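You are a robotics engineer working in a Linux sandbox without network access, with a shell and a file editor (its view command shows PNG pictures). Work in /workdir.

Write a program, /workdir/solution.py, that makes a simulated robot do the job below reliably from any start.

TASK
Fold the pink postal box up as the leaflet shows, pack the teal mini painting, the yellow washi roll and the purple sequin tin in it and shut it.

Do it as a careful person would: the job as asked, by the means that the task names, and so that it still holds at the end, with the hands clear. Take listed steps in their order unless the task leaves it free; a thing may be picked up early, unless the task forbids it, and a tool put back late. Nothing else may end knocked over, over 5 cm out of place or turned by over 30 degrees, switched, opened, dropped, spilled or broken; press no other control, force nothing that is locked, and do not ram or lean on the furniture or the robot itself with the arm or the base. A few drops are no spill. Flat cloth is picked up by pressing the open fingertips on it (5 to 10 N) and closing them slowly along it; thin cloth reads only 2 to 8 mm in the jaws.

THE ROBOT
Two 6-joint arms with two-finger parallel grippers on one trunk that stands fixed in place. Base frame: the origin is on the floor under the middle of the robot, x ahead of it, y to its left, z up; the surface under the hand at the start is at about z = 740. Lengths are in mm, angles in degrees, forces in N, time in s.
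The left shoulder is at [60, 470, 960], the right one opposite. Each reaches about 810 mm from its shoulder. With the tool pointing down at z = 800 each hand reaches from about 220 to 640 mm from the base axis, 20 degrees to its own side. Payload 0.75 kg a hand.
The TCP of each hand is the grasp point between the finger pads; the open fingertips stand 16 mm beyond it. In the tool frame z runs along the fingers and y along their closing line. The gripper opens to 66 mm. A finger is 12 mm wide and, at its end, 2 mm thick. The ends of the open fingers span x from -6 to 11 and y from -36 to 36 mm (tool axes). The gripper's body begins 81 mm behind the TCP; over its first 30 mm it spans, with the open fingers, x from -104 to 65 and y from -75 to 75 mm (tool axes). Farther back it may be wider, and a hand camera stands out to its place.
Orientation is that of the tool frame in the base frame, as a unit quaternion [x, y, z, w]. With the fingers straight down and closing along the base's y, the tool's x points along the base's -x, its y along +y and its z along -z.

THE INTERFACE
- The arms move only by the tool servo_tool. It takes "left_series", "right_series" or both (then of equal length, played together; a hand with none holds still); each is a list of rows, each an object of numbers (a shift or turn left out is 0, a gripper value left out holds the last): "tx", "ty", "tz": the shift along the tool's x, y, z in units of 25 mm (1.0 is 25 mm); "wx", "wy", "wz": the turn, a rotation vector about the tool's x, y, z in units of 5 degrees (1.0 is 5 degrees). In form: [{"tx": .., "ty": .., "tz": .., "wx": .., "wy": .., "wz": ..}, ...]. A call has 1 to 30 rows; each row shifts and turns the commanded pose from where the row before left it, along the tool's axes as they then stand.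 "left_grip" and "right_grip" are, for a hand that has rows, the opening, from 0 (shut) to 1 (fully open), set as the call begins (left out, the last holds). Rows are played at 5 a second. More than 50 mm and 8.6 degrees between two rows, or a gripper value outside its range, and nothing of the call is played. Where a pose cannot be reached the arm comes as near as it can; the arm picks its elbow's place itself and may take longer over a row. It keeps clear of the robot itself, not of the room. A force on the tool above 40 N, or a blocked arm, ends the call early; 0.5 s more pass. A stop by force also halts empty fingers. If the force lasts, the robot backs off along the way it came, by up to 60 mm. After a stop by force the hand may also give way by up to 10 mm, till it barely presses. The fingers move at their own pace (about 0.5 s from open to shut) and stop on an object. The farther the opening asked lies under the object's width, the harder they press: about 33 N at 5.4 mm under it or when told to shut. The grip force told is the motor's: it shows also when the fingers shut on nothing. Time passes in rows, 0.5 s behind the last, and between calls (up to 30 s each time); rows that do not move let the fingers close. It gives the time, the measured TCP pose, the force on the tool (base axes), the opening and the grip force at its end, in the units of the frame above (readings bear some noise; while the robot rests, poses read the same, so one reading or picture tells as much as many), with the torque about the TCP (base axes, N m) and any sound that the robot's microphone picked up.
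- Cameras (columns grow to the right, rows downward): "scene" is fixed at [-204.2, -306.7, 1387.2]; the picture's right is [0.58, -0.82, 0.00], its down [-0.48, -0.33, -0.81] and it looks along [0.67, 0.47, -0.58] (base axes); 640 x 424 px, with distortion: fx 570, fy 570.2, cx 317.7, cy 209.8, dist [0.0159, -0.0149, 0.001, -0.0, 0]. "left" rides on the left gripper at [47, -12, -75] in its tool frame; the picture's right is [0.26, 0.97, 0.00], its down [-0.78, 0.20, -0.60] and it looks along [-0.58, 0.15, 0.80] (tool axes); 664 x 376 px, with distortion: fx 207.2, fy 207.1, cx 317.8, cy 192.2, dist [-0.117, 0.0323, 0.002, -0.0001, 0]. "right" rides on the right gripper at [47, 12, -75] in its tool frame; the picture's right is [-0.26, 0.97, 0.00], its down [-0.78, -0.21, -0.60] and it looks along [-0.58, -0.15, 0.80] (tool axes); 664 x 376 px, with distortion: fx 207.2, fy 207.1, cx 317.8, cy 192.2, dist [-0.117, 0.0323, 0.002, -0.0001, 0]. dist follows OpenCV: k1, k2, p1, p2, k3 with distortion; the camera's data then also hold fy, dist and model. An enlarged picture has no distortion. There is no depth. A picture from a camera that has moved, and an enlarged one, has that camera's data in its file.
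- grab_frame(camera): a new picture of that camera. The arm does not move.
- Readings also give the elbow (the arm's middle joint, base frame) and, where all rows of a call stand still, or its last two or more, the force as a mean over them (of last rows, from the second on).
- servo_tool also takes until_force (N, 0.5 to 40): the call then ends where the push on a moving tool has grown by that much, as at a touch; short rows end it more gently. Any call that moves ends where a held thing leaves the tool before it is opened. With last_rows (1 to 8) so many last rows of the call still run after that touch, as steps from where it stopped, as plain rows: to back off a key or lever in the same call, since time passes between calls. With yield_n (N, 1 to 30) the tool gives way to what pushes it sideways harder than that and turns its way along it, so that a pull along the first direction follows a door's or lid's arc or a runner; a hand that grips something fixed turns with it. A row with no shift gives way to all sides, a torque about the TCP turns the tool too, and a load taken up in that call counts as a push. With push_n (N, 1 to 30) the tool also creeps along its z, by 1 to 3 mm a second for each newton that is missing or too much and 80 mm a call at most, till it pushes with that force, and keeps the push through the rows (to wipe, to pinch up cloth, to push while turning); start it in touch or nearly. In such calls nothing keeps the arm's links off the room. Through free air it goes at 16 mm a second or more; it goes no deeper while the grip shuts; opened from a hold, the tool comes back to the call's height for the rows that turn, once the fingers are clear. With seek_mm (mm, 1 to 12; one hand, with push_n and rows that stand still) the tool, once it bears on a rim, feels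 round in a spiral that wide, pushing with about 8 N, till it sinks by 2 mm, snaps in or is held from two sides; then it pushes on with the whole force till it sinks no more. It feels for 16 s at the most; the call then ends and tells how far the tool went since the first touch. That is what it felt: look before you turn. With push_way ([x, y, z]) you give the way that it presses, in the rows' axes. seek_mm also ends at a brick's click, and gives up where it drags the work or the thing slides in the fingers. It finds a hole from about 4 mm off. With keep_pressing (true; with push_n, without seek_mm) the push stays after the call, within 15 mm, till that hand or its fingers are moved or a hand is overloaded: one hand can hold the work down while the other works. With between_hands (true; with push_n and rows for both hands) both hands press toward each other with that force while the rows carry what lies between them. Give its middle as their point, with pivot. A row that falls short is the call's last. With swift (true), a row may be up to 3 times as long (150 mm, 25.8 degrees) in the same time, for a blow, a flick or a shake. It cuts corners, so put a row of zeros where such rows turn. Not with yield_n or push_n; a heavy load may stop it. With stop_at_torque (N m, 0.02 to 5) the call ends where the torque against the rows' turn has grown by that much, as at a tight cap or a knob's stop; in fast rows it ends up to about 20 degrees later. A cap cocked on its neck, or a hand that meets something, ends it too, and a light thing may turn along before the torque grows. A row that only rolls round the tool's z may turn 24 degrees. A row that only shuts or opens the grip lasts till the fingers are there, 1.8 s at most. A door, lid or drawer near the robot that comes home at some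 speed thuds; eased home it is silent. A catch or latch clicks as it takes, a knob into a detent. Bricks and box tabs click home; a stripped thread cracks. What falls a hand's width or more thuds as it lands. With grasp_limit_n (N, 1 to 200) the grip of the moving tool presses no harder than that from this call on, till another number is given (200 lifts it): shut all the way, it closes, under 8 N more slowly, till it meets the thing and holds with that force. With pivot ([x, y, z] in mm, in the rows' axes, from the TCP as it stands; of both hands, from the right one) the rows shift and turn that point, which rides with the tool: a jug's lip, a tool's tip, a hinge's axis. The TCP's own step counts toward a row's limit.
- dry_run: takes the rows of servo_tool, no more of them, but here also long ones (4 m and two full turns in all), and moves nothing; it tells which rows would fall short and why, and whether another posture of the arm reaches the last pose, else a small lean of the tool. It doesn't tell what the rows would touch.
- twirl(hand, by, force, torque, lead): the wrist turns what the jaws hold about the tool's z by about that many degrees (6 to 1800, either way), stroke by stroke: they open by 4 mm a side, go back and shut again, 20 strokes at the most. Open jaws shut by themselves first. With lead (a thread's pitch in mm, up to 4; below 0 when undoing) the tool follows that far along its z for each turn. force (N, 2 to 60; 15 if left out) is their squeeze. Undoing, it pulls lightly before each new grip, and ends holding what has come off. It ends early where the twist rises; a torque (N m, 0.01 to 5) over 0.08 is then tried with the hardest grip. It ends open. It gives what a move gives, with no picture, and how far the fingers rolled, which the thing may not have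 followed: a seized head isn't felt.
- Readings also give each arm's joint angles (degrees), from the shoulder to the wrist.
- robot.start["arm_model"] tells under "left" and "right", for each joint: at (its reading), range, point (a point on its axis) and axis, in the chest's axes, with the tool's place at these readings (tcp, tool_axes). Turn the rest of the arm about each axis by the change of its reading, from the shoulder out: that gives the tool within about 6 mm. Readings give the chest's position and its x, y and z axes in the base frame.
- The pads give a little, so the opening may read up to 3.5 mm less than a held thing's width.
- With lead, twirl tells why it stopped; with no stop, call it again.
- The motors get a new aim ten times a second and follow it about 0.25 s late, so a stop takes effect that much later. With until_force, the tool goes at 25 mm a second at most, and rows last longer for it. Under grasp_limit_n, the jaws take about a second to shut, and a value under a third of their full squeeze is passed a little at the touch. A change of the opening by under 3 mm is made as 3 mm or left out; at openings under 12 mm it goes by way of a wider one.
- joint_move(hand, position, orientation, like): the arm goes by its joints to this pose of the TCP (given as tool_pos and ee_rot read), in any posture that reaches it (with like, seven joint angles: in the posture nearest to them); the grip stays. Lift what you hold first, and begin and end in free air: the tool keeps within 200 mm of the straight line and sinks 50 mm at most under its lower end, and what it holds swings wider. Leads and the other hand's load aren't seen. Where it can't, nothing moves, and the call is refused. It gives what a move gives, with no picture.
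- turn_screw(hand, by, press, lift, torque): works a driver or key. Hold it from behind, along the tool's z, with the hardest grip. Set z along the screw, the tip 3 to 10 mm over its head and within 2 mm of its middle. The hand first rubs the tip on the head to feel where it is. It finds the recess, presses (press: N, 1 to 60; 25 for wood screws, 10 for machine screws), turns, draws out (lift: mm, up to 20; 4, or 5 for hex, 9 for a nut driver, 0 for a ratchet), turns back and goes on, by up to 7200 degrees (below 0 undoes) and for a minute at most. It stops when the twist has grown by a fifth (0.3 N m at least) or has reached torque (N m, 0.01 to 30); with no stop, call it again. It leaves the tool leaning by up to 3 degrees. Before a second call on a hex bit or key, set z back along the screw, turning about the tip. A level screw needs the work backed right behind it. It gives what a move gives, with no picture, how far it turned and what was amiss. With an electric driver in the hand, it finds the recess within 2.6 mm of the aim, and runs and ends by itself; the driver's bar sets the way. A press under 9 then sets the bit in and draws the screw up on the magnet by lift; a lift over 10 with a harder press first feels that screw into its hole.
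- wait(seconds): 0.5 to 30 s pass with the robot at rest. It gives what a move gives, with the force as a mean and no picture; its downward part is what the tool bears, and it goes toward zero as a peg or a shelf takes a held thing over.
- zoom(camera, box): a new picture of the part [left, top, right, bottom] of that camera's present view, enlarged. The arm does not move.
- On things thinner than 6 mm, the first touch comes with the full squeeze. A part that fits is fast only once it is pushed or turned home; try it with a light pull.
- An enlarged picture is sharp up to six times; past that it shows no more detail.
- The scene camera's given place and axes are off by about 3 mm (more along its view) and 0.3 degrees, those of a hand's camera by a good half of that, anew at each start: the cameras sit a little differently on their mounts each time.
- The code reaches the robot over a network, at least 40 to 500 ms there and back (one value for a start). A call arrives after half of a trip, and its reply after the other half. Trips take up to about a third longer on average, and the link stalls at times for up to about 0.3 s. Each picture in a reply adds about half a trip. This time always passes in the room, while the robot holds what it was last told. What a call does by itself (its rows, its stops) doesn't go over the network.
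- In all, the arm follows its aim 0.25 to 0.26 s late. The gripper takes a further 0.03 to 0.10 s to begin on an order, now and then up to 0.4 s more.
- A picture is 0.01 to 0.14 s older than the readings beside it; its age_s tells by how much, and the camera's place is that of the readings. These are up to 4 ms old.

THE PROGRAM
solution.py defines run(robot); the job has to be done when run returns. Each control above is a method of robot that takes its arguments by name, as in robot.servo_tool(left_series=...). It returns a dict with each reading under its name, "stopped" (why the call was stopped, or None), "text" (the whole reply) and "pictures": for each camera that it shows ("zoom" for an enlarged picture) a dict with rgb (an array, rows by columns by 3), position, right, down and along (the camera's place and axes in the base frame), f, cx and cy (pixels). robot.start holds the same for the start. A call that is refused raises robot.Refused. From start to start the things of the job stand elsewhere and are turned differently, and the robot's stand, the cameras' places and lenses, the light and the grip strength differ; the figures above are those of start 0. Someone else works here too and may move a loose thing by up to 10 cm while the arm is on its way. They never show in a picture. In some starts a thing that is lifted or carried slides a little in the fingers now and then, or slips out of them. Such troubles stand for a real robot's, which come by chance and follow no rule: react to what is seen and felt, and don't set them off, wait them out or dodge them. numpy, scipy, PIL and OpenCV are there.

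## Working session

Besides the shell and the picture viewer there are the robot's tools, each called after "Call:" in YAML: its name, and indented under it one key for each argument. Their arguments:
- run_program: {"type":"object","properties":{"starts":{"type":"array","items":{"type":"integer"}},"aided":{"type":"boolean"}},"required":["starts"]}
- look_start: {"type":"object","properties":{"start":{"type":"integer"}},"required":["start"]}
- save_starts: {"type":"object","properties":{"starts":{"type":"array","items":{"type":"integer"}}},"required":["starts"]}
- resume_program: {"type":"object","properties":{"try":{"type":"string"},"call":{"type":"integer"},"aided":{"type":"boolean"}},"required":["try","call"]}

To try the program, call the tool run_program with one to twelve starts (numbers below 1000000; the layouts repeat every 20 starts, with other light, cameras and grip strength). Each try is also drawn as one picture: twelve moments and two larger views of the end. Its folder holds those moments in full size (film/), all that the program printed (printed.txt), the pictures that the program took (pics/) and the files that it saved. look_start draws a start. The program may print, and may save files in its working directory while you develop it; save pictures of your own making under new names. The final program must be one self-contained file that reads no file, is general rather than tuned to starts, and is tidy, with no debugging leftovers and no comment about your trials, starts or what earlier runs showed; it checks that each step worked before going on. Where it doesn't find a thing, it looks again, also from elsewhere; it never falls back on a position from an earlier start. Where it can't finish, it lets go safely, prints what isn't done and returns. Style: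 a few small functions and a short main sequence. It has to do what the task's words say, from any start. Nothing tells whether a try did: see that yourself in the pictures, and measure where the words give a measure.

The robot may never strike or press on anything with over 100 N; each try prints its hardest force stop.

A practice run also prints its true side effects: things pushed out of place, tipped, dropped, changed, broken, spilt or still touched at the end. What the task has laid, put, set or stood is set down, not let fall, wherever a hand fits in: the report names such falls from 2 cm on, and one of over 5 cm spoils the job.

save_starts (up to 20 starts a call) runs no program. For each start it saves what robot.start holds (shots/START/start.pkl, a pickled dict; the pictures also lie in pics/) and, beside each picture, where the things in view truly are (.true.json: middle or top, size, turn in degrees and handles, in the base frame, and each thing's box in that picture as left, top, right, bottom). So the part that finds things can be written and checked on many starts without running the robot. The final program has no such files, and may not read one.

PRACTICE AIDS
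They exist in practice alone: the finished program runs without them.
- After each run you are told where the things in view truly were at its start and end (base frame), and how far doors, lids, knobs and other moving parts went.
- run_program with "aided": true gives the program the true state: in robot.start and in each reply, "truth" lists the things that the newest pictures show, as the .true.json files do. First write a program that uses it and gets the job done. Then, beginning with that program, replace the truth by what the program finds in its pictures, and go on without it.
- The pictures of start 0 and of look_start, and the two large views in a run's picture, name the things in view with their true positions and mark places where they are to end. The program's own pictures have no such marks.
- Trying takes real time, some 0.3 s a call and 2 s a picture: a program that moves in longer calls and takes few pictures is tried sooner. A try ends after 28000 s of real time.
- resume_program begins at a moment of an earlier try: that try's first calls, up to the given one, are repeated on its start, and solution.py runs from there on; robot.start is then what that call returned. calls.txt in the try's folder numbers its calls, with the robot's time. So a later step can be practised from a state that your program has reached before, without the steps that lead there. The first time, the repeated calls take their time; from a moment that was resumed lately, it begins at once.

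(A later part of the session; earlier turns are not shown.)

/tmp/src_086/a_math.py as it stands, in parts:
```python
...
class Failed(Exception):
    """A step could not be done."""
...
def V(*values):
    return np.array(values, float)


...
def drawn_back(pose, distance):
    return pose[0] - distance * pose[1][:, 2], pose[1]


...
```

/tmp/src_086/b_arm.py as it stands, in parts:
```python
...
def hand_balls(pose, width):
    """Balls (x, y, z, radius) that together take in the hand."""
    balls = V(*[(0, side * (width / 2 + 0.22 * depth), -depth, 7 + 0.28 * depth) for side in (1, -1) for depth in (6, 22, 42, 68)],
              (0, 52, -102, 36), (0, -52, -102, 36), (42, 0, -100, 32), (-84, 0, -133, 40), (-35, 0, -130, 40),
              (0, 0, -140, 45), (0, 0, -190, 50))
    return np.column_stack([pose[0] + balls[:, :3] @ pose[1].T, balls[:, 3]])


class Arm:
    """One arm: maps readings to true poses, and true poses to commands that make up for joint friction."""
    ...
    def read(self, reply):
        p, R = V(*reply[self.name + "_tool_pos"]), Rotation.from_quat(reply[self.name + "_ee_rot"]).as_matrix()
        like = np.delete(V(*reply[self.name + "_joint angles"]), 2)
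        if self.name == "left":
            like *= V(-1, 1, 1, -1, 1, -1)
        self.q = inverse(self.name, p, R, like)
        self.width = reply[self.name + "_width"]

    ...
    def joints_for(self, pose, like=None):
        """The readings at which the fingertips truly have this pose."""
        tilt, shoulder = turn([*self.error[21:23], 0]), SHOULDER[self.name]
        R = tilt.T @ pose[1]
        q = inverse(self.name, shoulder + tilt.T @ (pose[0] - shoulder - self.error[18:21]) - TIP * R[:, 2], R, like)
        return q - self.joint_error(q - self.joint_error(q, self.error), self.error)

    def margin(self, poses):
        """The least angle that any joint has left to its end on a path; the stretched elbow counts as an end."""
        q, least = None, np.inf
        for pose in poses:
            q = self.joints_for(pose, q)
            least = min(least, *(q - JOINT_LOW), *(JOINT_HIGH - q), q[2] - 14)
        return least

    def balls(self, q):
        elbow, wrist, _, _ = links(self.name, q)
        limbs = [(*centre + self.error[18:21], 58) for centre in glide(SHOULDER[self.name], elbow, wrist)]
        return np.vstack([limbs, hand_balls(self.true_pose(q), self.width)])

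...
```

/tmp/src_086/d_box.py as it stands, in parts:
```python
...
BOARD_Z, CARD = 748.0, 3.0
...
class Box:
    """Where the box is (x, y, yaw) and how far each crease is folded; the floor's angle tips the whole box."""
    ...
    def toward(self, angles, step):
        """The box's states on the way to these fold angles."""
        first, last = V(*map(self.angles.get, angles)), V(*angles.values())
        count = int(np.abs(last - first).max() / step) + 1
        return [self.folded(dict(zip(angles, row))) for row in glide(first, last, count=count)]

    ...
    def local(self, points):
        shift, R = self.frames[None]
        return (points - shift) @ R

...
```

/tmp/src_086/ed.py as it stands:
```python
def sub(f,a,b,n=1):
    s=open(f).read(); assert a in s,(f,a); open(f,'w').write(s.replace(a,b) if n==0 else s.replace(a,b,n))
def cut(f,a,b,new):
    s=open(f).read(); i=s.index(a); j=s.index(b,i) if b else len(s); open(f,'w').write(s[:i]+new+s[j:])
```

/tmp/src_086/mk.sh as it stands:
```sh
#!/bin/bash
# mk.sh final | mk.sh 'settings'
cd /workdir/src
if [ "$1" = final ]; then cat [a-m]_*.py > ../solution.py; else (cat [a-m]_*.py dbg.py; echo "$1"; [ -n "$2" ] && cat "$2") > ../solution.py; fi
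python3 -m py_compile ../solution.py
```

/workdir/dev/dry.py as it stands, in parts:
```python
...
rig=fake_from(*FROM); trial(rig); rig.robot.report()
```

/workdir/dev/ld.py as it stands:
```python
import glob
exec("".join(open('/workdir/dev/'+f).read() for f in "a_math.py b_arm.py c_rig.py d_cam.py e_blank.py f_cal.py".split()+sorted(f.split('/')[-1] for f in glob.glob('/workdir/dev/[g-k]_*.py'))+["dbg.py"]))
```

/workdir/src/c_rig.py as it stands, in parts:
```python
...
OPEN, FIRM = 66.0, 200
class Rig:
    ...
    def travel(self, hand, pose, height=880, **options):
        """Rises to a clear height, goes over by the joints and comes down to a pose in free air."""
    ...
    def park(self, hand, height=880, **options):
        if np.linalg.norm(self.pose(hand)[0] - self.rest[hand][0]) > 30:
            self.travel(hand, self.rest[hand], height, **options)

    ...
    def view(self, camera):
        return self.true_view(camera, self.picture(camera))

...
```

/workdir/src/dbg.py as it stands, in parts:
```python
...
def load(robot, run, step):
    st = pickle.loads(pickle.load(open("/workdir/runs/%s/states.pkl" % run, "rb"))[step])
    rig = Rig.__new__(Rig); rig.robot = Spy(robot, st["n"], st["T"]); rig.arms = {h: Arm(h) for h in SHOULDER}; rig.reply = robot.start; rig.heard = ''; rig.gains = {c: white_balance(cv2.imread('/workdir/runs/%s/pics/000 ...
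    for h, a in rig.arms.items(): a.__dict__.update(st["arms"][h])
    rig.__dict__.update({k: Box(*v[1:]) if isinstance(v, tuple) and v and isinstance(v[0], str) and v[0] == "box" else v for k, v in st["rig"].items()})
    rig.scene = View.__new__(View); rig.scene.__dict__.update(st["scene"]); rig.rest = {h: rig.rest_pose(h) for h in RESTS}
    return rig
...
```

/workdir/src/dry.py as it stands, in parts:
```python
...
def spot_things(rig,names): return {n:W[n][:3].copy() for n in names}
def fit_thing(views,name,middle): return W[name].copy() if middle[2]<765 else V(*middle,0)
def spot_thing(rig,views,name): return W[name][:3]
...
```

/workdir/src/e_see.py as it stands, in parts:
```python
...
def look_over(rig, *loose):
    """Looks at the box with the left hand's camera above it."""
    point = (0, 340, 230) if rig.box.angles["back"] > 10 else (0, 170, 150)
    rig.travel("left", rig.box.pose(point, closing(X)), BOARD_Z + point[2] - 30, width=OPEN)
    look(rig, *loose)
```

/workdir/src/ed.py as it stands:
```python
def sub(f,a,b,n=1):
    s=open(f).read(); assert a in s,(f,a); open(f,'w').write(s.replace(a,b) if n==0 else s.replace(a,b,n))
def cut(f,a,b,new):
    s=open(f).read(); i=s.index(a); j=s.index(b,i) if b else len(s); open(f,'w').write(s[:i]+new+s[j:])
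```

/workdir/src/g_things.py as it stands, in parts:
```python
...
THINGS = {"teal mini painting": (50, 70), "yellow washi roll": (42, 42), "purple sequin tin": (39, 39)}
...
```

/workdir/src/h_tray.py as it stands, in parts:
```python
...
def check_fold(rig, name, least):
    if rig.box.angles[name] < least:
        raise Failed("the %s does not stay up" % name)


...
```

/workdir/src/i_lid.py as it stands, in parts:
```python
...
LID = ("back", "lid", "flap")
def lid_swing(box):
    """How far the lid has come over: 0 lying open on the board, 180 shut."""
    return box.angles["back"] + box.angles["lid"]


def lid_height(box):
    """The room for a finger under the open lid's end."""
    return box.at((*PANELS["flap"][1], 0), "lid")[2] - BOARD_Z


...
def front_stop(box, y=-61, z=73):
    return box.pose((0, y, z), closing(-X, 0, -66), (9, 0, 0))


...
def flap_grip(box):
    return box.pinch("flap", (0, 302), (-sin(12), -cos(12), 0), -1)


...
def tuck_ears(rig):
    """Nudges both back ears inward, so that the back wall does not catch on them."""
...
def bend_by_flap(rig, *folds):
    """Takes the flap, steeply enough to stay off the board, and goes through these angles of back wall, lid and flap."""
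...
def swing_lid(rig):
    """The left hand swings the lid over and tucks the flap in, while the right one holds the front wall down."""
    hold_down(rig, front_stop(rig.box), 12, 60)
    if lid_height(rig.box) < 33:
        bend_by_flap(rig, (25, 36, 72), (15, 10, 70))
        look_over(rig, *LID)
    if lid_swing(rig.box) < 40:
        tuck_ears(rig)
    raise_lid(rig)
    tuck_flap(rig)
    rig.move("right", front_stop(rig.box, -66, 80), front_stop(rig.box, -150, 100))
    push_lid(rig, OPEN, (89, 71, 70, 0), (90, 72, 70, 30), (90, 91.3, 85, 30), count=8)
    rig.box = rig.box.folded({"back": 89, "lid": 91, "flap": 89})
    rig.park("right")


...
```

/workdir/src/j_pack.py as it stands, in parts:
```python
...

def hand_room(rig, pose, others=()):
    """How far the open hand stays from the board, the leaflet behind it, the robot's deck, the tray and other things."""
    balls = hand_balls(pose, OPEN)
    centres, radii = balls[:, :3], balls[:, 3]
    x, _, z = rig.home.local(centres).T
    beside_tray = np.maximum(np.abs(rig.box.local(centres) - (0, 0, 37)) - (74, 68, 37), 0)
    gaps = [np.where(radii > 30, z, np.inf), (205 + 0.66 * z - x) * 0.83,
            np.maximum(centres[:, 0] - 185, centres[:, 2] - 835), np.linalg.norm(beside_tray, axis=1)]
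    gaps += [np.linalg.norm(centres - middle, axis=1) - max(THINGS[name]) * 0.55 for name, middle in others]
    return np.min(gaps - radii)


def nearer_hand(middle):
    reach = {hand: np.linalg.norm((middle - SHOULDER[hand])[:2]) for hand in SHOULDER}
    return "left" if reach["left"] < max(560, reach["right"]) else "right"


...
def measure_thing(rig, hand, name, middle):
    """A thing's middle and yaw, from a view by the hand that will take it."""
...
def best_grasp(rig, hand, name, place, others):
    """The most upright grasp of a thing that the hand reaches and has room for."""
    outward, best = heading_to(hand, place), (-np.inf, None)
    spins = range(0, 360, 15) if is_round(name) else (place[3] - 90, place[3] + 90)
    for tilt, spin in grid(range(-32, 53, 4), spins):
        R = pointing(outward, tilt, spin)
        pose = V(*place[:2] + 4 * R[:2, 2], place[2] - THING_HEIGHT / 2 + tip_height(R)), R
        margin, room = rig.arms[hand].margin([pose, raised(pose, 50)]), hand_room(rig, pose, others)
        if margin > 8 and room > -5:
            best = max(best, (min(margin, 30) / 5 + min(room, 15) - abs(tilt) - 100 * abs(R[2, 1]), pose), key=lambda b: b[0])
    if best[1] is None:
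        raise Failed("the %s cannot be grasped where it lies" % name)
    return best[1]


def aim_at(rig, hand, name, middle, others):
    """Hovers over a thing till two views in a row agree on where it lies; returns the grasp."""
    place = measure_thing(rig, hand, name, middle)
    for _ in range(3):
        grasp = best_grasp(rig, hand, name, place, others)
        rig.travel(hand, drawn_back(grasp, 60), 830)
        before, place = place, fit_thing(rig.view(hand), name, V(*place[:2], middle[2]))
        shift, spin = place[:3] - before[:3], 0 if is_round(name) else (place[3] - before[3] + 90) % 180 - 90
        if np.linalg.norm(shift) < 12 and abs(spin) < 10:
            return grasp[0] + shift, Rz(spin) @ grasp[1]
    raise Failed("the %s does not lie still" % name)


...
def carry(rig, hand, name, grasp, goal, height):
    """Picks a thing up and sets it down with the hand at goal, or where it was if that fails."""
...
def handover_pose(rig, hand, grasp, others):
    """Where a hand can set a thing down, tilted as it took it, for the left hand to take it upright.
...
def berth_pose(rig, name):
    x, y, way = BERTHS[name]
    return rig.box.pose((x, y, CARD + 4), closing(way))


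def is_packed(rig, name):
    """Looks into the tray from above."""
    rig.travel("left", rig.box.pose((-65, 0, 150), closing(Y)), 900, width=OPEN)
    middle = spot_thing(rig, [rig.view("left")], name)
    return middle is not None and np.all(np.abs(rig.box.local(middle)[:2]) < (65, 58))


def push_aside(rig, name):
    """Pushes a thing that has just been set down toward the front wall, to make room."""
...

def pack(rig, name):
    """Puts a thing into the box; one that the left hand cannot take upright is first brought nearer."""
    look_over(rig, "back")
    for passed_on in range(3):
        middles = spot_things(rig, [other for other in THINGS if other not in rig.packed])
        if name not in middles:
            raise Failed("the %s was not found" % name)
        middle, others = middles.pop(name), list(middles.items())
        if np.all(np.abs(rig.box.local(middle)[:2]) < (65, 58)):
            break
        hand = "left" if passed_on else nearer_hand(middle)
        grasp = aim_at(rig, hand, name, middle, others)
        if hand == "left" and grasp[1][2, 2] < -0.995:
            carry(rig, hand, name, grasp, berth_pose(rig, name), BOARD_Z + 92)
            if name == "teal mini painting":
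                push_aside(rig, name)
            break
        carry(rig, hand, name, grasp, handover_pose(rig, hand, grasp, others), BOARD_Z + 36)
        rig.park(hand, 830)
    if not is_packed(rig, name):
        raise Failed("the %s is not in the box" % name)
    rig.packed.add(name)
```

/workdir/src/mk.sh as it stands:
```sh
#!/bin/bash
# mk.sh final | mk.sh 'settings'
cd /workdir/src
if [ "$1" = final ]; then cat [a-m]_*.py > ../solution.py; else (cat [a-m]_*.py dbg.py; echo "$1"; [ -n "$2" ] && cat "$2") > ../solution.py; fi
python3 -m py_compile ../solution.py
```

```bash
cd /workdir/src && ALL=1 ./lg 096_start1016 19 90 | cut -c1-190 | head -70
```

```text
STEP 19 shut_lid call 451 clock 1200.8
[455]   LOOK [400.  220.5   0. ] err [ 0.9 -1.8  0.2] F=82(-8) T=72(-10) B=3(+0) L=-2(-1) fl=73(-1) efn=84(-6)
[456] swing_lid:1368 R w60.4 f-10,-11,4 | efn=90 F=90 I=97
[457] swing_lid:1368 R w60.4 f-13,-18,7 | eff=90
[458] swing_lid:1368 R w60.4 f12,13,16
[459] bend_by_flap:1313 L w65.7 f2,0,6
[460] bend_by_flap:1313 L w65.7 f2,2,5
[461] bend_by_flap:1313 L w1.7 f0,0,4
[462] bend_by_flap:1315 L w2.0 f-14,11,4 e-1,8,1 | B=40 L=13 fl=84
[463] bend_by_flap:1315 L w1.7 f4,1,5 | B=21 L=2 fl=73
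[464] bend_by_flap:1316 L w15.8 f-2,0,-1 | B=18
[465] bend_by_flap:1316 L w15.8 f1,1,-8
[469]   LOOK [398.7 221.4  -1.1] err [-0.3 -1.7 -1. ] B=2(-2) L=2(+1) fl=67(-7)
[470] tuck_ears:1266 L w49.5 f2,0,4
[471] tuck_ears:1267 L w49.5 f-2,-0,-8 | ebn=95 ebf=96 L=-0
[472] raise_lid:1350 L w0.0 f-2,-3,4 |  STOP 30 force
FAILED [472] step 19 shut_lid:1385/swing_lid:1374/raise_lid:1350/travel:374 STOP 30 force
[490]   LOOK [399.5 222.3  -0.3] err [ 0.6 -1.4  0. ] B=2(-1) L=1(+1) fl=68(-5) ebn=89(-6)
[491] swing_lid:1368 R w60.1 f-10,-11,4
[492] swing_lid:1368 R w60.1 f-13,-17,8
[493] swing_lid:1368 R w60.1 f3,5,18
[494] bend_by_flap:1313 L w66.0 f2,1,5
[495] bend_by_flap:1313 L w66.0 f3,2,4
[496] bend_by_flap:1313 L w1.7 f-6,-0,3 | fl=69
[497] bend_by_flap:1315 L w2.0 f-13,12,3 e-0,6,2 | B=40 L=12 fl=84
[498] bend_by_flap:1315 L w1.7 f2,-0,5 | B=21 L=2 fl=73
[499] bend_by_flap:1316 L w15.8 f-1,-1,0 | B=18
[500] bend_by_flap:1316 L w15.8 f0,1,-8
[504]   LOOK [400.  222.8  -1.1] err [ 0.8 -1.2 -0.5] B=-1(-4) L=6(+4) fl=64(-9) ebn=89(-6)
[505] tuck_ears:1266 L w50.2 f1,2,5 | L=-0
[506] tuck_ears:1267 L w50.2 f-0,-1,-9
[507] raise_lid:1350 L w0.0 f1,-1,3 |  STOP 30 force
FAILED [507] step 19 shut_lid:1385/swing_lid:1374/raise_lid:1350/travel:374 STOP 30 force
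[525]   LOOK [399.6 223.1  -0.3] err [ 0.4 -1.6  0. ] B=3(-1) L=-0(+1) fl=71(-2) ebn=89(-6)
[526] swing_lid:1368 R w60.1 f-10,-10,4
[527] swing_lid:1368 R w60.1 f-12,-19,8
[528] swing_lid:1368 R w60.1 f5,2,18
[529] bend_by_flap:1313 L w66.0 f2,1,5
[530] bend_by_flap:1313 L w66.0 f3,1,5
[531] bend_by_flap:1313 L w1.7 f1,2,4
[532] bend_by_flap:1315 L w2.0 f-11,11,4 e0,8,-0 | B=39 L=14 fl=85
[533] bend_by_flap:1315 L w2.0 f3,0,6 | B=20 L=3 fl=74
[534] bend_by_flap:1316 L w15.8 f-2,1,-1 | B=18
[535] bend_by_flap:1316 L w15.8 f-0,1,-8
[539]   LOOK [400.  224.6  -1.1] err [ 0.9 -0.2 -0.7] B=0(-4) L=5(+4) fl=71(-3) ebn=89(-6)
[540] tuck_ears:1266 L w49.5 f2,0,6 | L=-0
[541] tuck_ears:1267 L w49.5 f-1,-0,-9
[542] raise_lid:1350 L w0.0 f-12,-6,17 | painting=380,202,759,90,0
[543] push_lid:1335 L w0.0 f10,2,-9 | B=90 L=7 painting=380,200,759,90,0
[544] raise_lid:1353
[545] push_lid:1335 L w0.0 f1,3,-8 e1,3,-2 | box=402,225,756,-1,5 T=91 I=89 L=43 painting=380,199,762,90,5 roll=391,248,767,100,5 tin=437,222,765,-175,5
[546] push_lid:1335 L w65.7 f-10,9,0 | T=95 I=85 L=46
[547] push_lid:1335 L w59.7 f-8,8,0 | L=50 fl=100
[548] push_lid:1335 L w53.8 f0,-1,13 | box=402,221,749,-1,0 L=67 fl=123 painting=379,196,759,89,0 roll=391,245,759,99,0 tin=437,219,759,-176,0
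[549] swing_lid:1376 R w60.1 f12,15,-8 | tin=437,217,759,-176,0
[550] push_lid:1335 L w65.7 f-9,8,8 | box=402,218,749,-1,0 L=93 fl=87 painting=379,194,759,89,0 roll=391,243,759,99,0
[551] swing_lid:1379 R w60.1 f-10,5,-7
[552] swing_lid:1379 R w60.1 f-9,6,-8
[556]   LOOK [399.4 216.   -1. ] err [ 0.2 -1.5  0.1] T=81(-14) I=98(+13) L=90(-1)
DONE
```

View /workdir/runs/096_start1016/sheet.png

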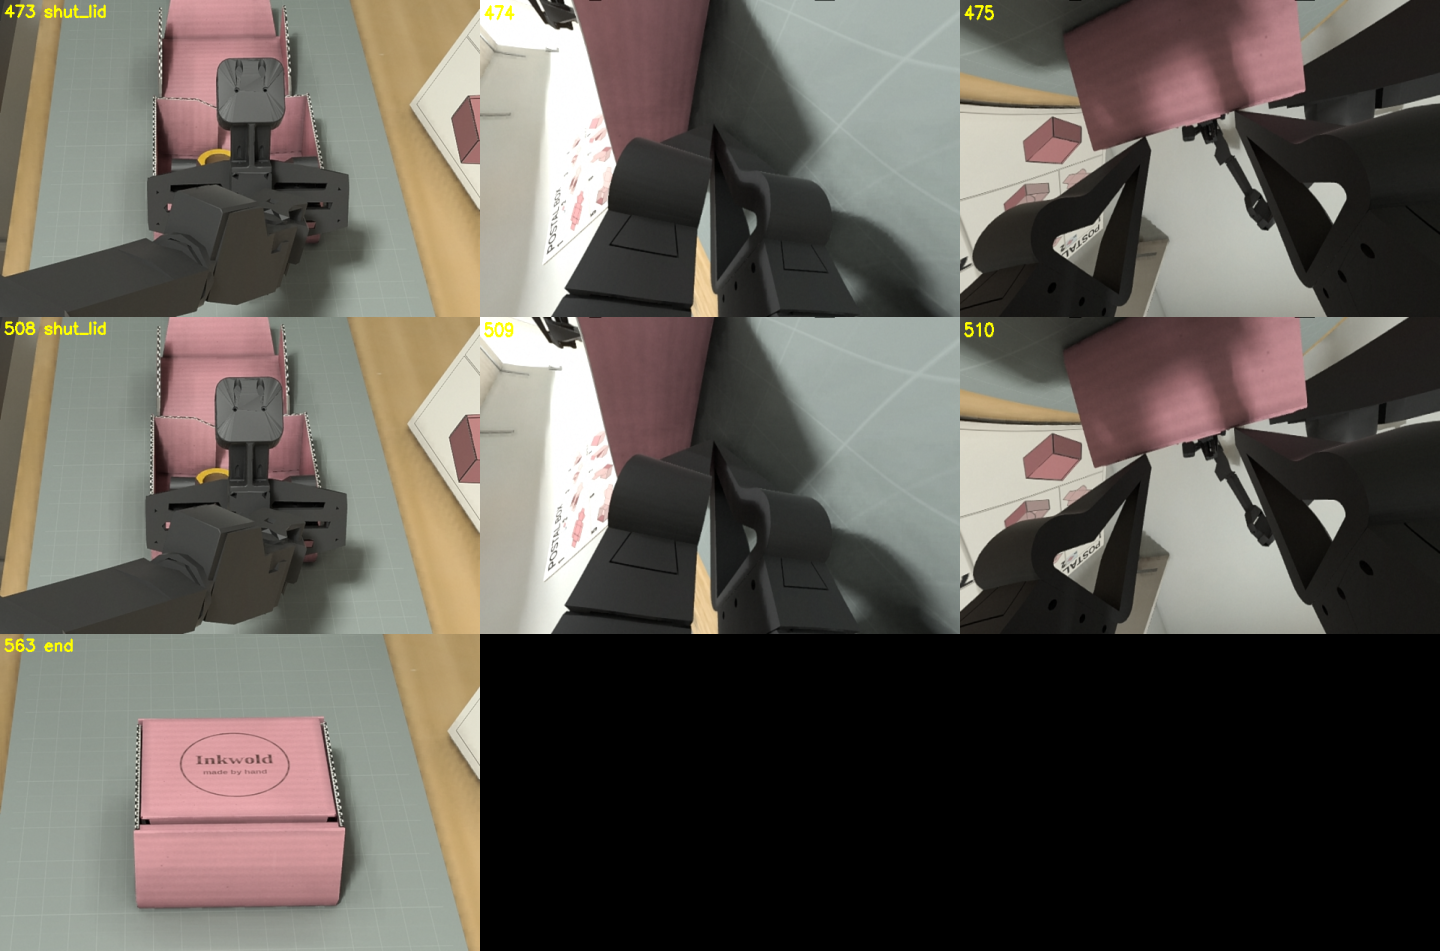

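```bash
cd /workdir/src && cat ld.py | head -20 && python3 - <<'E'
exec(open('ld.py').read())
for run in sorted(glob.glob('/workdir/runs/095*')):
    S={k:pickle.loads(v) for k,v in pickle.load(open(run+'/states.pkl','rb')).items()}
    print(run[-4:],*("%d:(%.0f,%.0f)"%(k,S[k]["T"]["back wall"]["now"],S[k]["T"]["lid"]["now"]) for k in (12,13,14,15,16,19)))
arm=Arm("left"); right=Arm("right"); arm.width=2; right.width=60
for spot in [(360,220),(400,220),(400,180),(360,180)]:
    for goal in [(85,4,45),(85,0,30),(80,4,60)]:
        b=Box((*spot,0),dict(back=3,lid=0,flap=72))
        st=b.toward(dict(zip(LID,goal)),4); ps=[flap_grip(x) for x in st]
        rb=right.balls(right.joints_for(front_stop(b)))
        gap=min((np.linalg.norm(arm.balls(arm.joints_for(p))[:,None,:3]-rb[None,:,:3],axis=2)-arm.balls(arm.joints_for(p))[:,None,3]-rb[None,:,3]).min() for p in ps)
        print(spot,goal,"margin %.0f gap %.0f"%(arm.margin(ps),gap),arm.joints_for(ps[-1]).round())
E
```

```text
import glob, pickle, json, time, sys, os
for _f in sorted(glob.glob('/workdir/src/[a-m]_*.py')): exec(compile(open(_f).read(), _f, "exec"))
np.set_printoptions(precision=1, suppress=True, linewidth=200)
def true_things(s,cam="scene"):
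    d=json.load(open(glob.glob('/workdir/shots/%d/pics/*%s.true.json'%(s,cam))[0])); return {t["name"]:t for t in (d if isinstance(d,list) else d['things'])}
def shot(s): return pickle.load(open('/workdir/shots/%d/start.pkl'%s,'rb'))
def tile(ims,n,w=480):
    ims=[cv2.resize(i,(w,int(w*.62)),interpolation=cv2.INTER_AREA) for i in ims]; ims+=[ims[0]*0]*(-len(ims)%n)
    return np.vstack([np.hstack(ims[i:i+n]) for i in range(0,len(ims),n)])
def painted(v):
    im=np.ascontiguousarray(v.rgb[...,::-1])//2
    im[v.maps["card"]>0]=(200,120,255); im[v.maps["card"]==0]=0
    for n,c in (("teal mini painting",(255,255,0)),("yellow washi roll",(0,255,255)),("purple sequin tin",(255,0,90))): im[v.maps[n]>0]=c
    return im
1008 12:(36,0) 13:(33,-2) 14:(32,-2) 15:(20,0) 16:(17,-0) 19:(17,-0)
1013 12:(37,0) 13:(33,-1) 14:(30,-0) 15:(20,0) 16:(16,-1) 19:(16,-1)
1016 12:(38,0) 13:(31,-0) 14:(31,0) 15:(20,0) 16:(17,-0) 19:(17,-0)
1018 12:(37,-1) 13:(32,0) 14:(33,-3) 15:(21,0) 16:(17,-0) 19:(17,-1)
1026 12:(37,0) 13:(33,-2) 14:(31,-0) 15:(21,0) 16:(18,-0) 19:(18,-0)
1030 12:(37,0) 13:(34,-1) 14:(32,-2) 15:(19,0) 16:(16,-0) 19:(16,-1)
1042 12:(37,0) 13:(32,-1) 14:(32,-1) 15:(19,0) 16:(16,-1) 19:(16,-1)
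1045 12:(36,-0) 13:(33,-1) 14:(31,-0) 15:(20,0) 16:(17,-0) 19:(16,-0)
(360, 220) (85, 4, 45) margin 9 gap 23 [-46.  29.  73.  22. 117. -47.]
(360, 220) (85, 0, 30) margin 22 gap 76 [-38.  17.  84.  12. 104. -41.]
(360, 220) (80, 4, 60) margin 5 gap 20 [-46.  33.  74.  27. 121. -49.]
(400, 220) (85, 4, 45) margin 6 gap 23 [-42.  36.  63.  25. 120. -42.]
(400, 220) (85, 0, 30) margin 19 gap 76 [-35.  24.  74.  13. 107. -37.]
(400, 220) (80, 4, 60) margin 2 gap 20 [-43.  39.  63.  31. 124. -43.]
(400, 180) (85, 4, 45) margin -1 gap 23 [-45.  43.  49.  24. 127. -43.]
(400, 180) (85, 0, 30) margin 15 gap 76 [-39.  29.  65.  12. 111. -40.]
(400, 180) (80, 4, 60) margin -4 gap 20 [-46.  47.  50.  31. 130. -42.]
(360, 180) (85, 4, 45) margin 3 gap 23 [-49.  36.  62.  20. 123. -49.]
(360, 180) (85, 0, 30) margin 19 gap 76 [-42.  22.  76.  10. 107. -44.]
(360, 180) (80, 4, 60) margin -1 gap 20 [-49.  40.  63.  26. 127. -49.]
```

```bash
cd /workdir/src && python3 - <<'E'
exec(open('ed.py').read())
sub('i_lid.py','''    if lid_height(rig.box) < 33:
        bend_by_flap(rig, (25, 36, 72), (15, 10, 70))
        look_over(rig, *LID)
    if lid_swing(rig.box) < 40:
        tuck_ears(rig)
''','''    if lid_swing(rig.box) < 40:
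        tuck_ears(rig)
    if lid_height(rig.box) < 33:
        bend_by_flap(rig, (85, 0, 32), (30, 0, 70))
        look_over(rig, *LID)
        check_fold(rig, "back", 8)
''')
E
./mk.sh 'TRIES=3; Rig.locked = LATCHED'
```

```text
(no output)
```

Call:
resume_program:
  try: "093_start1016"
  call: 451
  aided: true

```text
start 1016: the program ran to its end; ended at 1327 s after 42 calls; force stops 0; side effects: none; picture: runs/097_start1016/film.png
truly, at the start (base frame, mm): pink postal box middle [406.0, 261.0, 749.0], turned 0.0 degrees; teal mini painting middle [527.0, -29.0, 756.0], turned -43.0 degrees; pink postal box inside top [406.0, 263.0, 751.0], turned 0.0 degrees; yellow washi roll middle [310.0, 74.0, 756.0], turned -155.0 degrees; purple sequin tin middle [384.0, -133.0, 756.0], turned 171.0 degrees; pink postal box left side middle [299.0, 262.0, 749.0], turned to -0.0 degrees (shut 90.0, open 0.0); parcel project board middle [391.0, 268.0, 744.0], turned -90.0 degrees; pink postal box left front ear middle [299.0, 169.0, 749.0], turned to -0.0 degrees (shut 90.0, open 0.0); pink postal box front wall middle [405.0, 159.0, 749.0], turned to -0.0 degrees (shut 90.0, open 0.0); pink postal box left back ear middle [300.0, 354.0, 749.0], turned to 0.0 degrees (shut 90.0, open 0.0); pink postal box back wall middle [406.0, 363.0, 749.0], turned to -0.0 degrees (shut 90.0, open 0.0); pink postal box wall top middle [405.0, 121.0, 749.0], turned to 0.0 degrees (shut 90.0, open 0.0); pink postal box right side middle [512.0, 260.0, 749.0], turned to -0.0 degrees (shut 90.0, open 0.0); pink postal box inner wall middle [405.0, 83.0, 749.0], turned to 0.0 degrees (shut 90.0, open 0.0); pink postal box right front ear middle [512.0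, 168.0, 749.0], turned to -0.0 degrees (shut 90.0, open 0.0); pink postal box right back ear middle [513.0, 353.0, 749.0], turned to 0.0 degrees (shut 90.0, open 0.0)
truly, at the end (base frame, mm): pink postal box middle [402.0, 224.0, 749.0], turned 0.0 degrees; folded teal t-shirt middle [571.0, -559.0, 770.0], turned -89.0 degrees; folded teal t-shirt middle [576.0, -553.0, 750.0], turned -91.0 degrees; pink postal box left back ear middle [361.0, 288.0, 784.0], turned to 90.0 degrees (shut 90.0, open 0.0); pink postal box back wall middle [402.0, 292.0, 785.0], turned to 88.2 degrees (shut 90.0, open 0.0); pink postal box lid middle [402.0, 231.0, 820.0], turned to 91.5 degrees (shut 90.0, open 0.0); pink postal box left lid wing middle [336.0, 228.0, 795.0], turned to 91.7 degrees (shut 90.0, open 0.0); pink postal box right back ear middle [445.0, 287.0, 785.0], turned to 89.6 degrees (shut 90.0, open 0.0); pink postal box left side middle [331.0, 225.0, 785.0], turned to 90.3 degrees (shut 90.0, open 0.0); parcel project board middle [391.0, 268.0, 744.0], turned -90.0 degrees; pink postal box right lid wing middle [469.0, 228.0, 795.0], turned to 91.0 degrees (shut 90.0, open 0.0)
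truly, parts that move: pink postal box left side turns from 90 (shut) to 0 (open) degrees: -0 at the start, -0 to 90.3 on the way, 90.3 at the end; pink postal box left front ear turns from 90 (shut) to 0 (open) degrees: -0 at the start, -0 to 90 on the way, 89.6 at the end; pink postal box front wall turns from 90 (shut) to 0 (open) degrees: -0 at the start, -0 to 90.4 on the way, 89.6 at the end; pink postal box left back ear turns from 90 (shut) to 0 (open) degrees: 0 at the start, 0 to 94.9 on the way, 90 at the end; pink postal box back wall turns from 90 (shut) to 0 (open) degrees: -0 at the start, -0 to 90.5 on the way, 88.2 at the end; pink postal box wall top turns from 90 (shut) to 0 (open) degrees: 0 at the start, 0 to 82.8 on the way, 82.8 at the end; pink postal box right side turns from 90 (shut) to 0 (open) degrees: -0 at the start, -0 to 89.6 on the way, 89.6 at the end; pink postal box inner wall turns from 90 (shut) to 0 (open) degrees: 0 at the start, 0 to 96.8 on the way, 96.6 at the end
resume [(np.float64(0.04), '096_start1016', 19), (np.float64(0.44), '093_start1016', 19)]
DONE
steps 19:451 END call 493 real 169 s
```

Call:
resume_program:
  try: "094_start1018"
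  call: 403
  aided: true

```text
start 1018: the program ran to its end; ended at 1488 s after 93 calls; force stops 0; side effects: none; picture: runs/098_start1018/film.png
truly, at the start (base frame, mm): pink postal box middle [453.0, 237.0, 749.0], turned 1.0 degrees; teal mini painting middle [413.0, -121.0, 756.0], turned 126.0 degrees; pink postal box inside top [453.0, 239.0, 751.0], turned 1.0 degrees; yellow washi roll middle [563.0, -103.0, 756.0], turned 164.0 degrees; purple sequin tin middle [362.0, -36.0, 756.0], turned -64.0 degrees; pink postal box left front ear middle [347.0, 143.0, 749.0], turned to -0.0 degrees (shut 90.0, open 0.0); pink postal box left side middle [346.0, 236.0, 749.0], turned to -0.0 degrees (shut 90.0, open 0.0); pink postal box front wall middle [454.0, 135.0, 749.0], turned to -0.0 degrees (shut 90.0, open 0.0); pink postal box wall top middle [454.0, 97.0, 749.0], turned to 0.0 degrees (shut 90.0, open 0.0); parcel project board middle [438.0, 244.0, 744.0], turned -89.0 degrees; pink postal box inner wall middle [455.0, 59.0, 749.0], turned to 0.0 degrees (shut 90.0, open 0.0); pink postal box left back ear middle [346.0, 329.0, 749.0], turned to 0.0 degrees (shut 90.0, open 0.0); pink postal box back wall middle [452.0, 339.0, 749.0], turned to -0.0 degrees (shut 90.0, open 0.0); pink postal box right front ear middle [560.0, 146.0, 749.0], turned to -0.0 degrees (shut 90.0, open 0.0); pink postal box right side middle [560.0, 238.0, 749.0], turned to -0.0 degrees (shut 90.0, open 0.0); pink postal box left lid wing middle [359.0, 438.0, 749.0], turned to 0.0 degrees (shut 90.0, open 0.0)
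truly, at the end (base frame, mm): pink postal box middle [404.0, 219.0, 749.0], turned -1.0 degrees; teal mini painting middle [332.0, -6.0, 756.0], turned 111.0 degrees; pink postal box inside top [404.0, 221.0, 751.0], turned -1.0 degrees; yellow washi roll middle [563.0, -103.0, 756.0], turned 164.0 degrees; purple sequin tin middle [367.0, -48.0, 756.0], turned -70.0 degrees; pink postal box left front ear middle [362.0, 156.0, 784.0], turned to 89.6 degrees (shut 90.0, open 0.0); pink postal box wall top middle [403.0, 156.0, 819.0], turned to 92.8 degrees (shut 90.0, open 0.0); pink postal box front wall middle [403.0, 152.0, 785.0], turned to 89.6 degrees (shut 90.0, open 0.0); pink postal box inner wall middle [403.0, 159.0, 784.0], turned to 86.6 degrees (shut 90.0, open 0.0); pink postal box right front ear middle [445.0, 155.0, 785.0], turned to 89.6 degrees (shut 90.0, open 0.0); pink postal box left side middle [333.0, 220.0, 785.0], turned to 91.0 degrees (shut 90.0, open 0.0); pink postal box right side middle [476.0, 218.0, 785.0], turned to 89.7 degrees (shut 90.0, open 0.0); parcel project board middle [438.0, 243.0, 744.0], turned -89.0 degrees; pink postal box left back ear middle [363.0, 281.0, 784.0], turned to 93.1 degrees (shut 90.0, open 0.0); pink postal box right back ear middle [447.0, 280.0, 785.0], turned to 93.8 degrees (shut 90.0, open 0.0); pink postal box back wall middle [405.0, 320.0, 759.0], turned to 15.0 degrees (shut 90.0, open 0.0)
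truly, parts that move: pink postal box left front ear turns from 90 (shut) to 0 (open) degrees: -0 at the start, -23.6 to 157.4 on the way, 89.6 at the end; pink postal box left side turns from 90 (shut) to 0 (open) degrees: -0 at the start, -0 to 146.7 on the way, 91 at the end; pink postal box front wall turns from 90 (shut) to 0 (open) degrees: -0 at the start, -1.5 to 90.5 on the way, 89.6 at the end; pink postal box wall top turns from 90 (shut) to 0 (open) degrees: 0 at the start, -0.1 to 96.8 on the way, 92.8 at the end; pink postal box inner wall turns from 90 (shut) to 0 (open) degrees: 0 at the start, 0 to 109.9 on the way, 86.6 at the end; pink postal box left back ear turns from 90 (shut) to 0 (open) degrees: 0 at the start, -23.8 to 158.7 on the way, 93.1 at the end; pink postal box back wall turns from 90 (shut) to 0 (open) degrees: -0 at the start, -1.9 to 36.9 on the way, 15 at the end; pink postal box right front ear turns from 90 (shut) to 0 (open) degrees: -0 at the start, -25.2 to 157.7 on the way, 89.6 at the end
resume [(np.float64(0.39), '094_start1018', 16), (np.float64(12.75), '093_start1018', 16)]
FAILED [417] step 16 teal mini painting pack:1553/carry:1479/travel:374 stopped in row 9 (right hand): the held thing left the tool; the commanded pose is now the measured one
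FAILED [474] step 16 teal mini painting pack:1549/carry:1484/set_down:1466 the teal mini painting is not in the left hand
FAILED [493] step 16 teal mini painting pack:1549/carry:1479/travel:374 stopped in row 8 (left hand): the held thing left the tool; the commanded pose is now the measured one
steps 16:403 END call 496 real 1468 s
```

```bash
cd /workdir/src; ALL=1 ./lg 098_start1018 16 100 | grep -v let_go | cut -c1-170
```

```text
STEP 16 pack teal mini painting call 403 clock 1267.9
[408] look:710 L w66.0 f-2,7,-9 | efn=90 F=90 I=87
[409]   LOOK [405.5 214.7  -0.4] err [ 3.2 -2.9  0.1] T=77(-15) I=97(+11) B=14(-1) ebn=86(-8)
[410]   SPOT painting [ 430. -109.] err [17.1 14. ] roll [562. -97.] err [-0.8  6.5] tin [361. -34.] err [-0.6  3.2]
[411] measure_thing:1425 R w65.8 f3,4,5 | eff=90
[412]   THING teal mini painting [ 412.4 -121.4  756.4  125.7] err [-0.5  1.7  0.4] 0
[413] aim_at:1455 R w65.8 f3,3,5
[414]   THING teal mini painting [ 411.6 -121.7  756.   126. ] err [-1.2  1.3  0. ] 0
[415] carry:1475 R w65.8 f2,2,5
[416] carry:1476 R w49.2 f6,5,4 e-1,-1,-3
[417] carry:1479 R w0.0 f-7,-12,-1 e21,-40,1 | painting=361,-45,771,149,0 STOP 9 held
FAILED [417] step 16 teal mini painting pack:1553/carry:1479/travel:374 STOP 9 held
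[431] look:710 L w66.0 f-3,6,-6
[432]   LOOK [405.6 217.7  -0.4] err [3.3 0.1 0.1] T=81(-12) I=98(+11) B=15(-0) ebn=85(-8)
[451]   SPOT painting [373. -34.] err [12.4 12.2] roll [ 559. -100.] err [-3.8  3.5]
[452] measure_thing:1425 R w66.0 f3,4,5
[453]   THING teal mini painting [360.7 -45.8 769.9 148.9] err [ 0.1  0.4 -1.1] 0
[454] aim_at:1455 R w66.0 f6,8,2 e-2,-0,-6
[455]   THING teal mini painting [360.6 -46.5 771.1 148.9] err [-0.  -0.3  0.1] 0
[456] carry:1475 R w66.0 f2,4,5
[457] carry:1476 R w49.2 f-2,-2,4
[458] carry:1479 R w49.2 f0,-1,-1 e-1,-2,-8 | painting=314,-21,780,119,1
[459]   THING teal mini painting [313.4 -22.  778.5 118.9] err [-0.2  0.4 -1.5] 0
[460] set_down:1465 R w49.2 f-8,-16,5 e0,2,4 | painting=317,-16,771,118,1
[461] set_down:1467 R w49.2 f-1,-1,12 e-0,4,8 | painting=317,-14,765,118,16
[462] set_down:1468 R w56.4 f1,3,3 | painting=319,-13,764,119,20
[463] set_down:1469 R w56.4 f-1,-2,-8 e-3,-2,-10 | painting=320,-15,764,121,20
[464] pack:1554 R w56.4 f1,2,-8
[465]   SPOT painting [337. -10.] err [17.5  6.4] roll [562. -97.] err [-0.8  6.5] tin [367. -37.] err [5.4 0.2]
[466] measure_thing:1425 L w66.0 f1,-2,4
[467]   THING teal mini painting [320.5 -13.1 761.7 122.4] err [ 1.   3.2 -2.3] 1
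[468] aim_at:1455 L w66.0 f2,-3,5
[469]   THING teal mini painting [321.4 -13.5 760.1 122.5] err [ 1.9  2.9 -3.9] 2
[470] carry:1475 L w64.9 f-0,-1,10 e1,-0,5
[471] carry:1476 L w47.6 f2,-6,13 e2,-3,5 | painting=321,-16,765,122,23
[472] carry:1479 L w0.0 f12,-10,-4 | painting=319,-11,756,123,0
[474] set_down:1465 L w0.0 f2,-1,5
FAILED [474] step 16 teal mini painting pack:1549/carry:1484/set_down:1466 the teal mini painting is not in the left hand
[484] look:710 L w66.0 f-3,6,-9
[485]   LOOK [405.7 218.5   0.2] err [3.4 0.9 0.7] T=81(-12) I=98(+11) B=15(-0) ebn=85(-8)
[486]   SPOT painting [340.  -1.] err [21.5 11.4] roll [562. -97.] err [-0.8  6.5] tin [364. -37.] err [1.4 1.2]
[487] measure_thing:1425 L w66.0 f1,-3,5
[488]   THING teal mini painting [319.7  -9.2 756.9 123.8] err [1.3 3.2 0.9] 1
[489] aim_at:1455 L w66.0 f2,-4,4
[490]   THING teal mini painting [321.1  -9.9 754.6 123.6] err [ 2.6  2.5 -1.4] 1
[491] carry:1475 L w63.7 f-4,7,17 e1,-1,10
[492] carry:1476 L w49.2 f-3,4,10 e3,-3,7 | painting=317,-17,756,122,0 tin=367,-48,756,-70,0
[493] carry:1479 L w0.0 f1,0,0 e-53,-210,-2 | painting=332,-6,756,111,0 STOP 8 held
FAILED [493] step 16 teal mini painting pack:1549/carry:1479/travel:374 STOP 8 held
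```

View /workdir/runs/098_start1018/sheet.png

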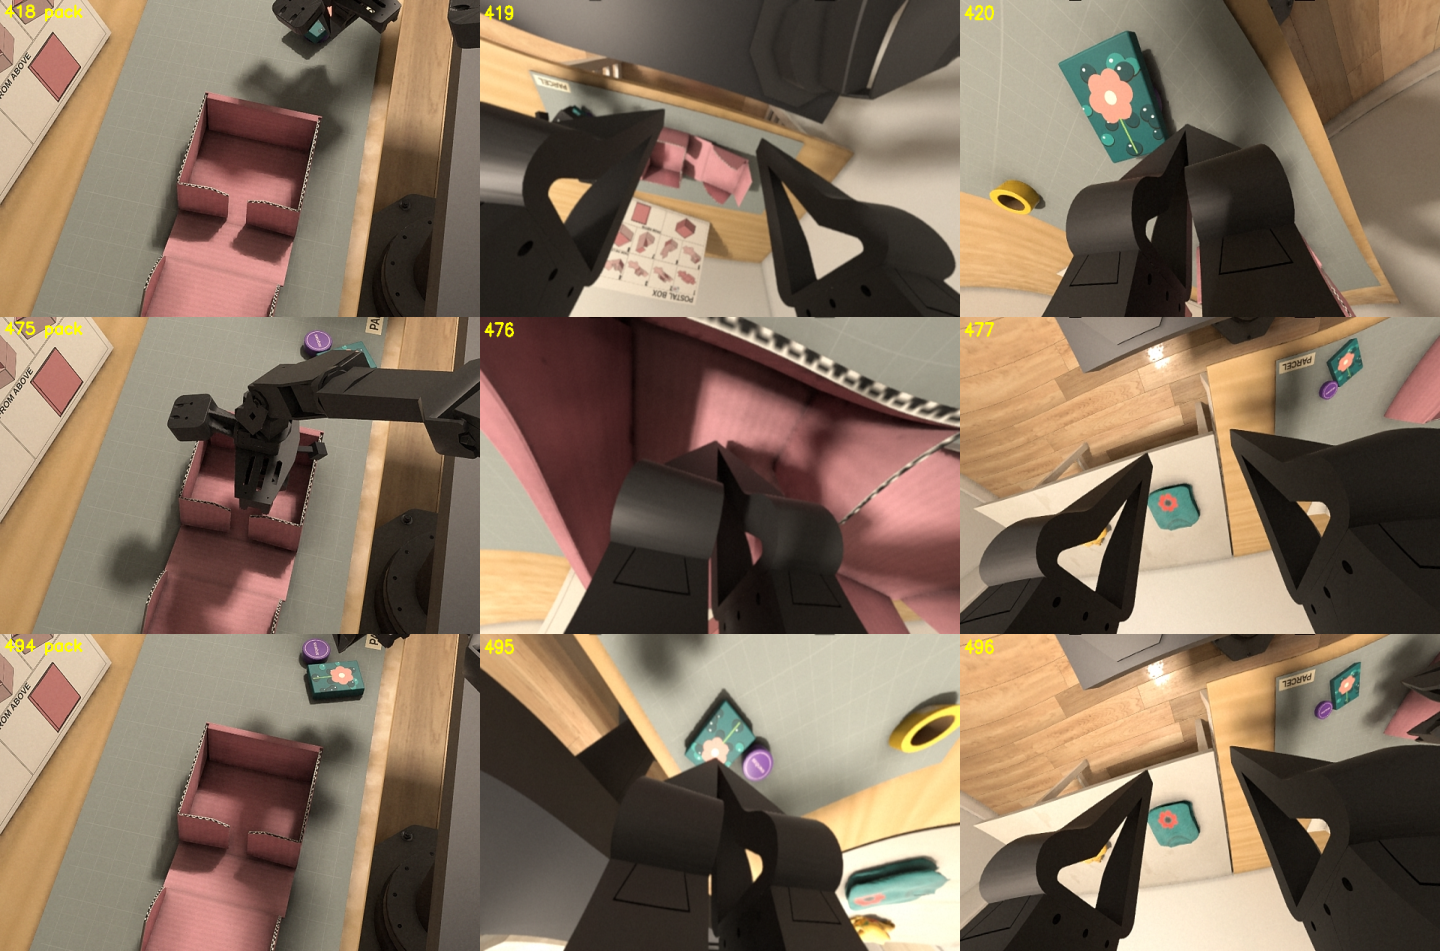

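```bash
cd /workdir/src && cp j_pack.py /tmp/j_pack_098.py && grep -n "hand_gap\|places_of" j_pack.py; python3 - <<'E'
exec(open('ed.py').read())
f='j_pack.py'
sub(f,'''def hand_room(rig, pose, others=()):
''','''def hand_gap(pose, name, middle):
    """How far the open hand stays from a thing."""
    balls = hand_balls(pose, OPEN)
    return np.min(np.linalg.norm(balls[:, :3] - middle, axis=1) - balls[:, 3]) - max(THINGS[name]) * 0.55


def hand_room(rig, pose, others=()):
''')
sub(f,'''    gaps += [np.linalg.norm(centres - middle, axis=1) - max(THINGS[name]) * 0.55 for name, middle in others]
    return np.min(gaps - radii)
''','''    return min([np.min(gaps - radii)] + [hand_gap(pose, *other) for other in others])
''')
sub(f,'''        if margin > 8 and room > -5:
''','''        if margin > 8 and hand_room(rig, pose) > -5:
''')
s=open(f).read()
s=s[:s.index('def pack(rig, name):')]+'''def places_of(rig, name):
    """The rough middles of the things still to be packed; one that is not seen may lie under the named one."""
    names = [other for other in THINGS if other not in rig.packed]
    middles = spot_things(rig, names)
    if name not in middles:
        raise Failed("the %s was not found" % name)
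    return {other: middles.get(other, middles[name] - 30 * Z) for other in names}


def besides(middles, name):
    return [(other, middle) for other, middle in middles.items() if other != name]


def pass_on(rig, hand, name, grasp, middles):
    carry(rig, hand, name, grasp, handover_pose(rig, hand, grasp, besides(middles, name)), BOARD_Z + 36)
    rig.park(hand, 830)


def pack(rig, name):
    """Puts a thing into the box, after moving a neighbour that is in the way, or the thing to where it can be taken upright."""
    look_over(rig, "back")
    hand = None
    for _ in range(4):
        middles = places_of(rig, name)
        if in_tray(rig, middles[name]):
            break
        hand = hand or nearer_hand(middles[name])
        grasp = aim_at(rig, hand, name, middles)
        in_the_way = next((other for other, middle in besides(middles, name) if hand_gap(grasp, other, middle) < 0), None)
        if in_the_way:
            pass_on(rig, hand, in_the_way, aim_at(rig, hand, in_the_way, middles), middles)
        elif hand == "right" or grasp[1][2, 2] > -0.995:
            pass_on(rig, hand, name, grasp, middles)
            hand = "left"
        else:
            carry(rig, hand, name, grasp, berth_pose(rig, name), BOARD_Z + 92)
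            if name == "teal mini painting":
                push_aside(rig, name)
            break
    if not is_packed(rig, name):
        raise Failed("the %s is not in the box" % name)
    rig.packed.add(name)
'''
open(f,'w').write(s)
sub(f,'''def aim_at(rig, hand, name, middle, others):
    """Hovers over a thing till two views in a row agree on where it lies; returns the grasp."""
    place = measure_thing(rig, hand, name, middle)
    for _ in range(3):
        grasp = best_grasp(rig, hand, name, place, others)
        rig.travel(hand, drawn_back(grasp, 60), 830)
        before, place = place, fit_thing(rig.view(hand), name, V(*place[:2], middle[2]))
''','''def aim_at(rig, hand, name, middles):
    """Hovers over a thing till two views in a row agree on where it lies; corrects its middle and returns the grasp."""
    place = measure_thing(rig, hand, name, middles[name])
    for _ in range(3):
        middles[name] = V(*place[:2], middles[name][2])
        grasp = best_grasp(rig, hand, name, place, besides(middles, name))
        rig.travel(hand, drawn_back(grasp, 60), 830)
        before, place = place, fit_thing(rig.view(hand), name, middles[name])
''')
sub(f,'''def besides(middles, name):
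    return [(other, middle) for other, middle in middles.items() if other != name]


''','')
sub(f,'''def hand_gap(pose''','''def besides(middles, name):
    return [(other, middle) for other, middle in middles.items() if other != name]


def hand_gap(pose''')
sub(f,'''def is_packed(rig, name):''','''def in_tray(rig, middle):
    return middle is not None and np.all(np.abs(rig.box.local(middle)[:2]) < (65, 58))


def is_packed(rig, name):''')
sub(f,'''    middle = spot_thing(rig, [rig.view("left")], name)
    return middle is not None and np.all(np.abs(rig.box.local(middle)[:2]) < (65, 58))
''','''    return in_tray(rig, spot_thing(rig, [rig.view("left")], name))
''')
E
cat dry.py dryall.sh; grep -n "aim_at\|spot_thing\|fit_thing\|carry\|is_packed" zfake.py
```

```text
exec(open('ld.py').read())
exec(open('zfake.py').read())
Arm.lag = lambda s, q, lean: np.zeros(6)
Arm.learn_lag = lambda s, b: None
STIFFNESS = STIFFNESS * 1e3; ERROR_MEAN=ERROR_MEAN*0
Rig.check_width=lambda *a: None
Rig.picture=Rig.view=lambda *a: None
def look(rig,*loose): pass
def spot_things(rig,names): return {n:W[n][:3].copy() for n in names}
def fit_thing(views,name,middle): return W[name].copy() if middle[2]<765 else V(*middle,0)
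def spot_thing(rig,views,name): return W[name][:3]
_carry=carry
def carry(rig,hand,name,grasp,goal,height):
    _carry(rig,hand,name,grasp,goal,height); d=turn_of(goal[1]@grasp[1].T)[2]; W[name]=V(*goal[0][:2],756,W[name][3]+d)
    INFO.append("%s%s t%.0f/%.0f>%d,%d"%(hand[0].upper(),name[0],np.degrees(np.arccos(-grasp[1][2,2])),np.degrees(np.arcsin(grasp[1][2,1])),*goal[0][:2]))
_rp=way_to_roll
def way_to_roll(rig):
    r=_rp(rig); INFO.append("ears %s roll %s"%(rig.box.spot[:2],V(*r[-1]))); return r
for s in map(int,sys.argv[1:]):
    T=true_things(s); b=T["pink postal box"]; W={n:V(*t["centre"],t["yaw"]) for n in THINGS for t in [T.get(n) or true_things(s,"right").get(n) or true_things(s+20)[n]]}; INFO=[]
    robot=FakeRobot(); robot.home=b["centre"]; robot.start["pictures"]=shot(s)["pictures"]; rig=Rig(robot); rig.box=rig.home=Box((*b["centre"][:2],b["yaw"]))
    for h in RESTS: rig.swing(h,rig.rest[h])
    INFO.append("rest %s %s"%(rig.rest["left"][0],rig.rest["right"][0]))
    try:
        for step,*d in STEPS[1:]:
            if step is shut_lid: rig.box=rig.box.folded({"back":float(os.environ.get("B",15)),"lid":0})
            step(rig,*d)
        let_go(rig)
    except Failed as e: INFO.append("FAILED %s %s"%(step.__name__,e))
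    print(s,rig.home.spot,*INFO); print("    ","; ".join("%s %s %d"%(at,k,x) for (at,k),x in robot.log.items() if x<-1.5),"| t",int(robot.t))
(python3 dry.py ${1:-0 1 2 3 4 5 6 7 8 9} > /tmp/d1 2>&1 &  python3 dry.py ${2:-10 11 12 13 14 15 16 17 18 19} > /tmp/d2 2>&1; wait); cat /tmp/d1 /tmp/d2
```

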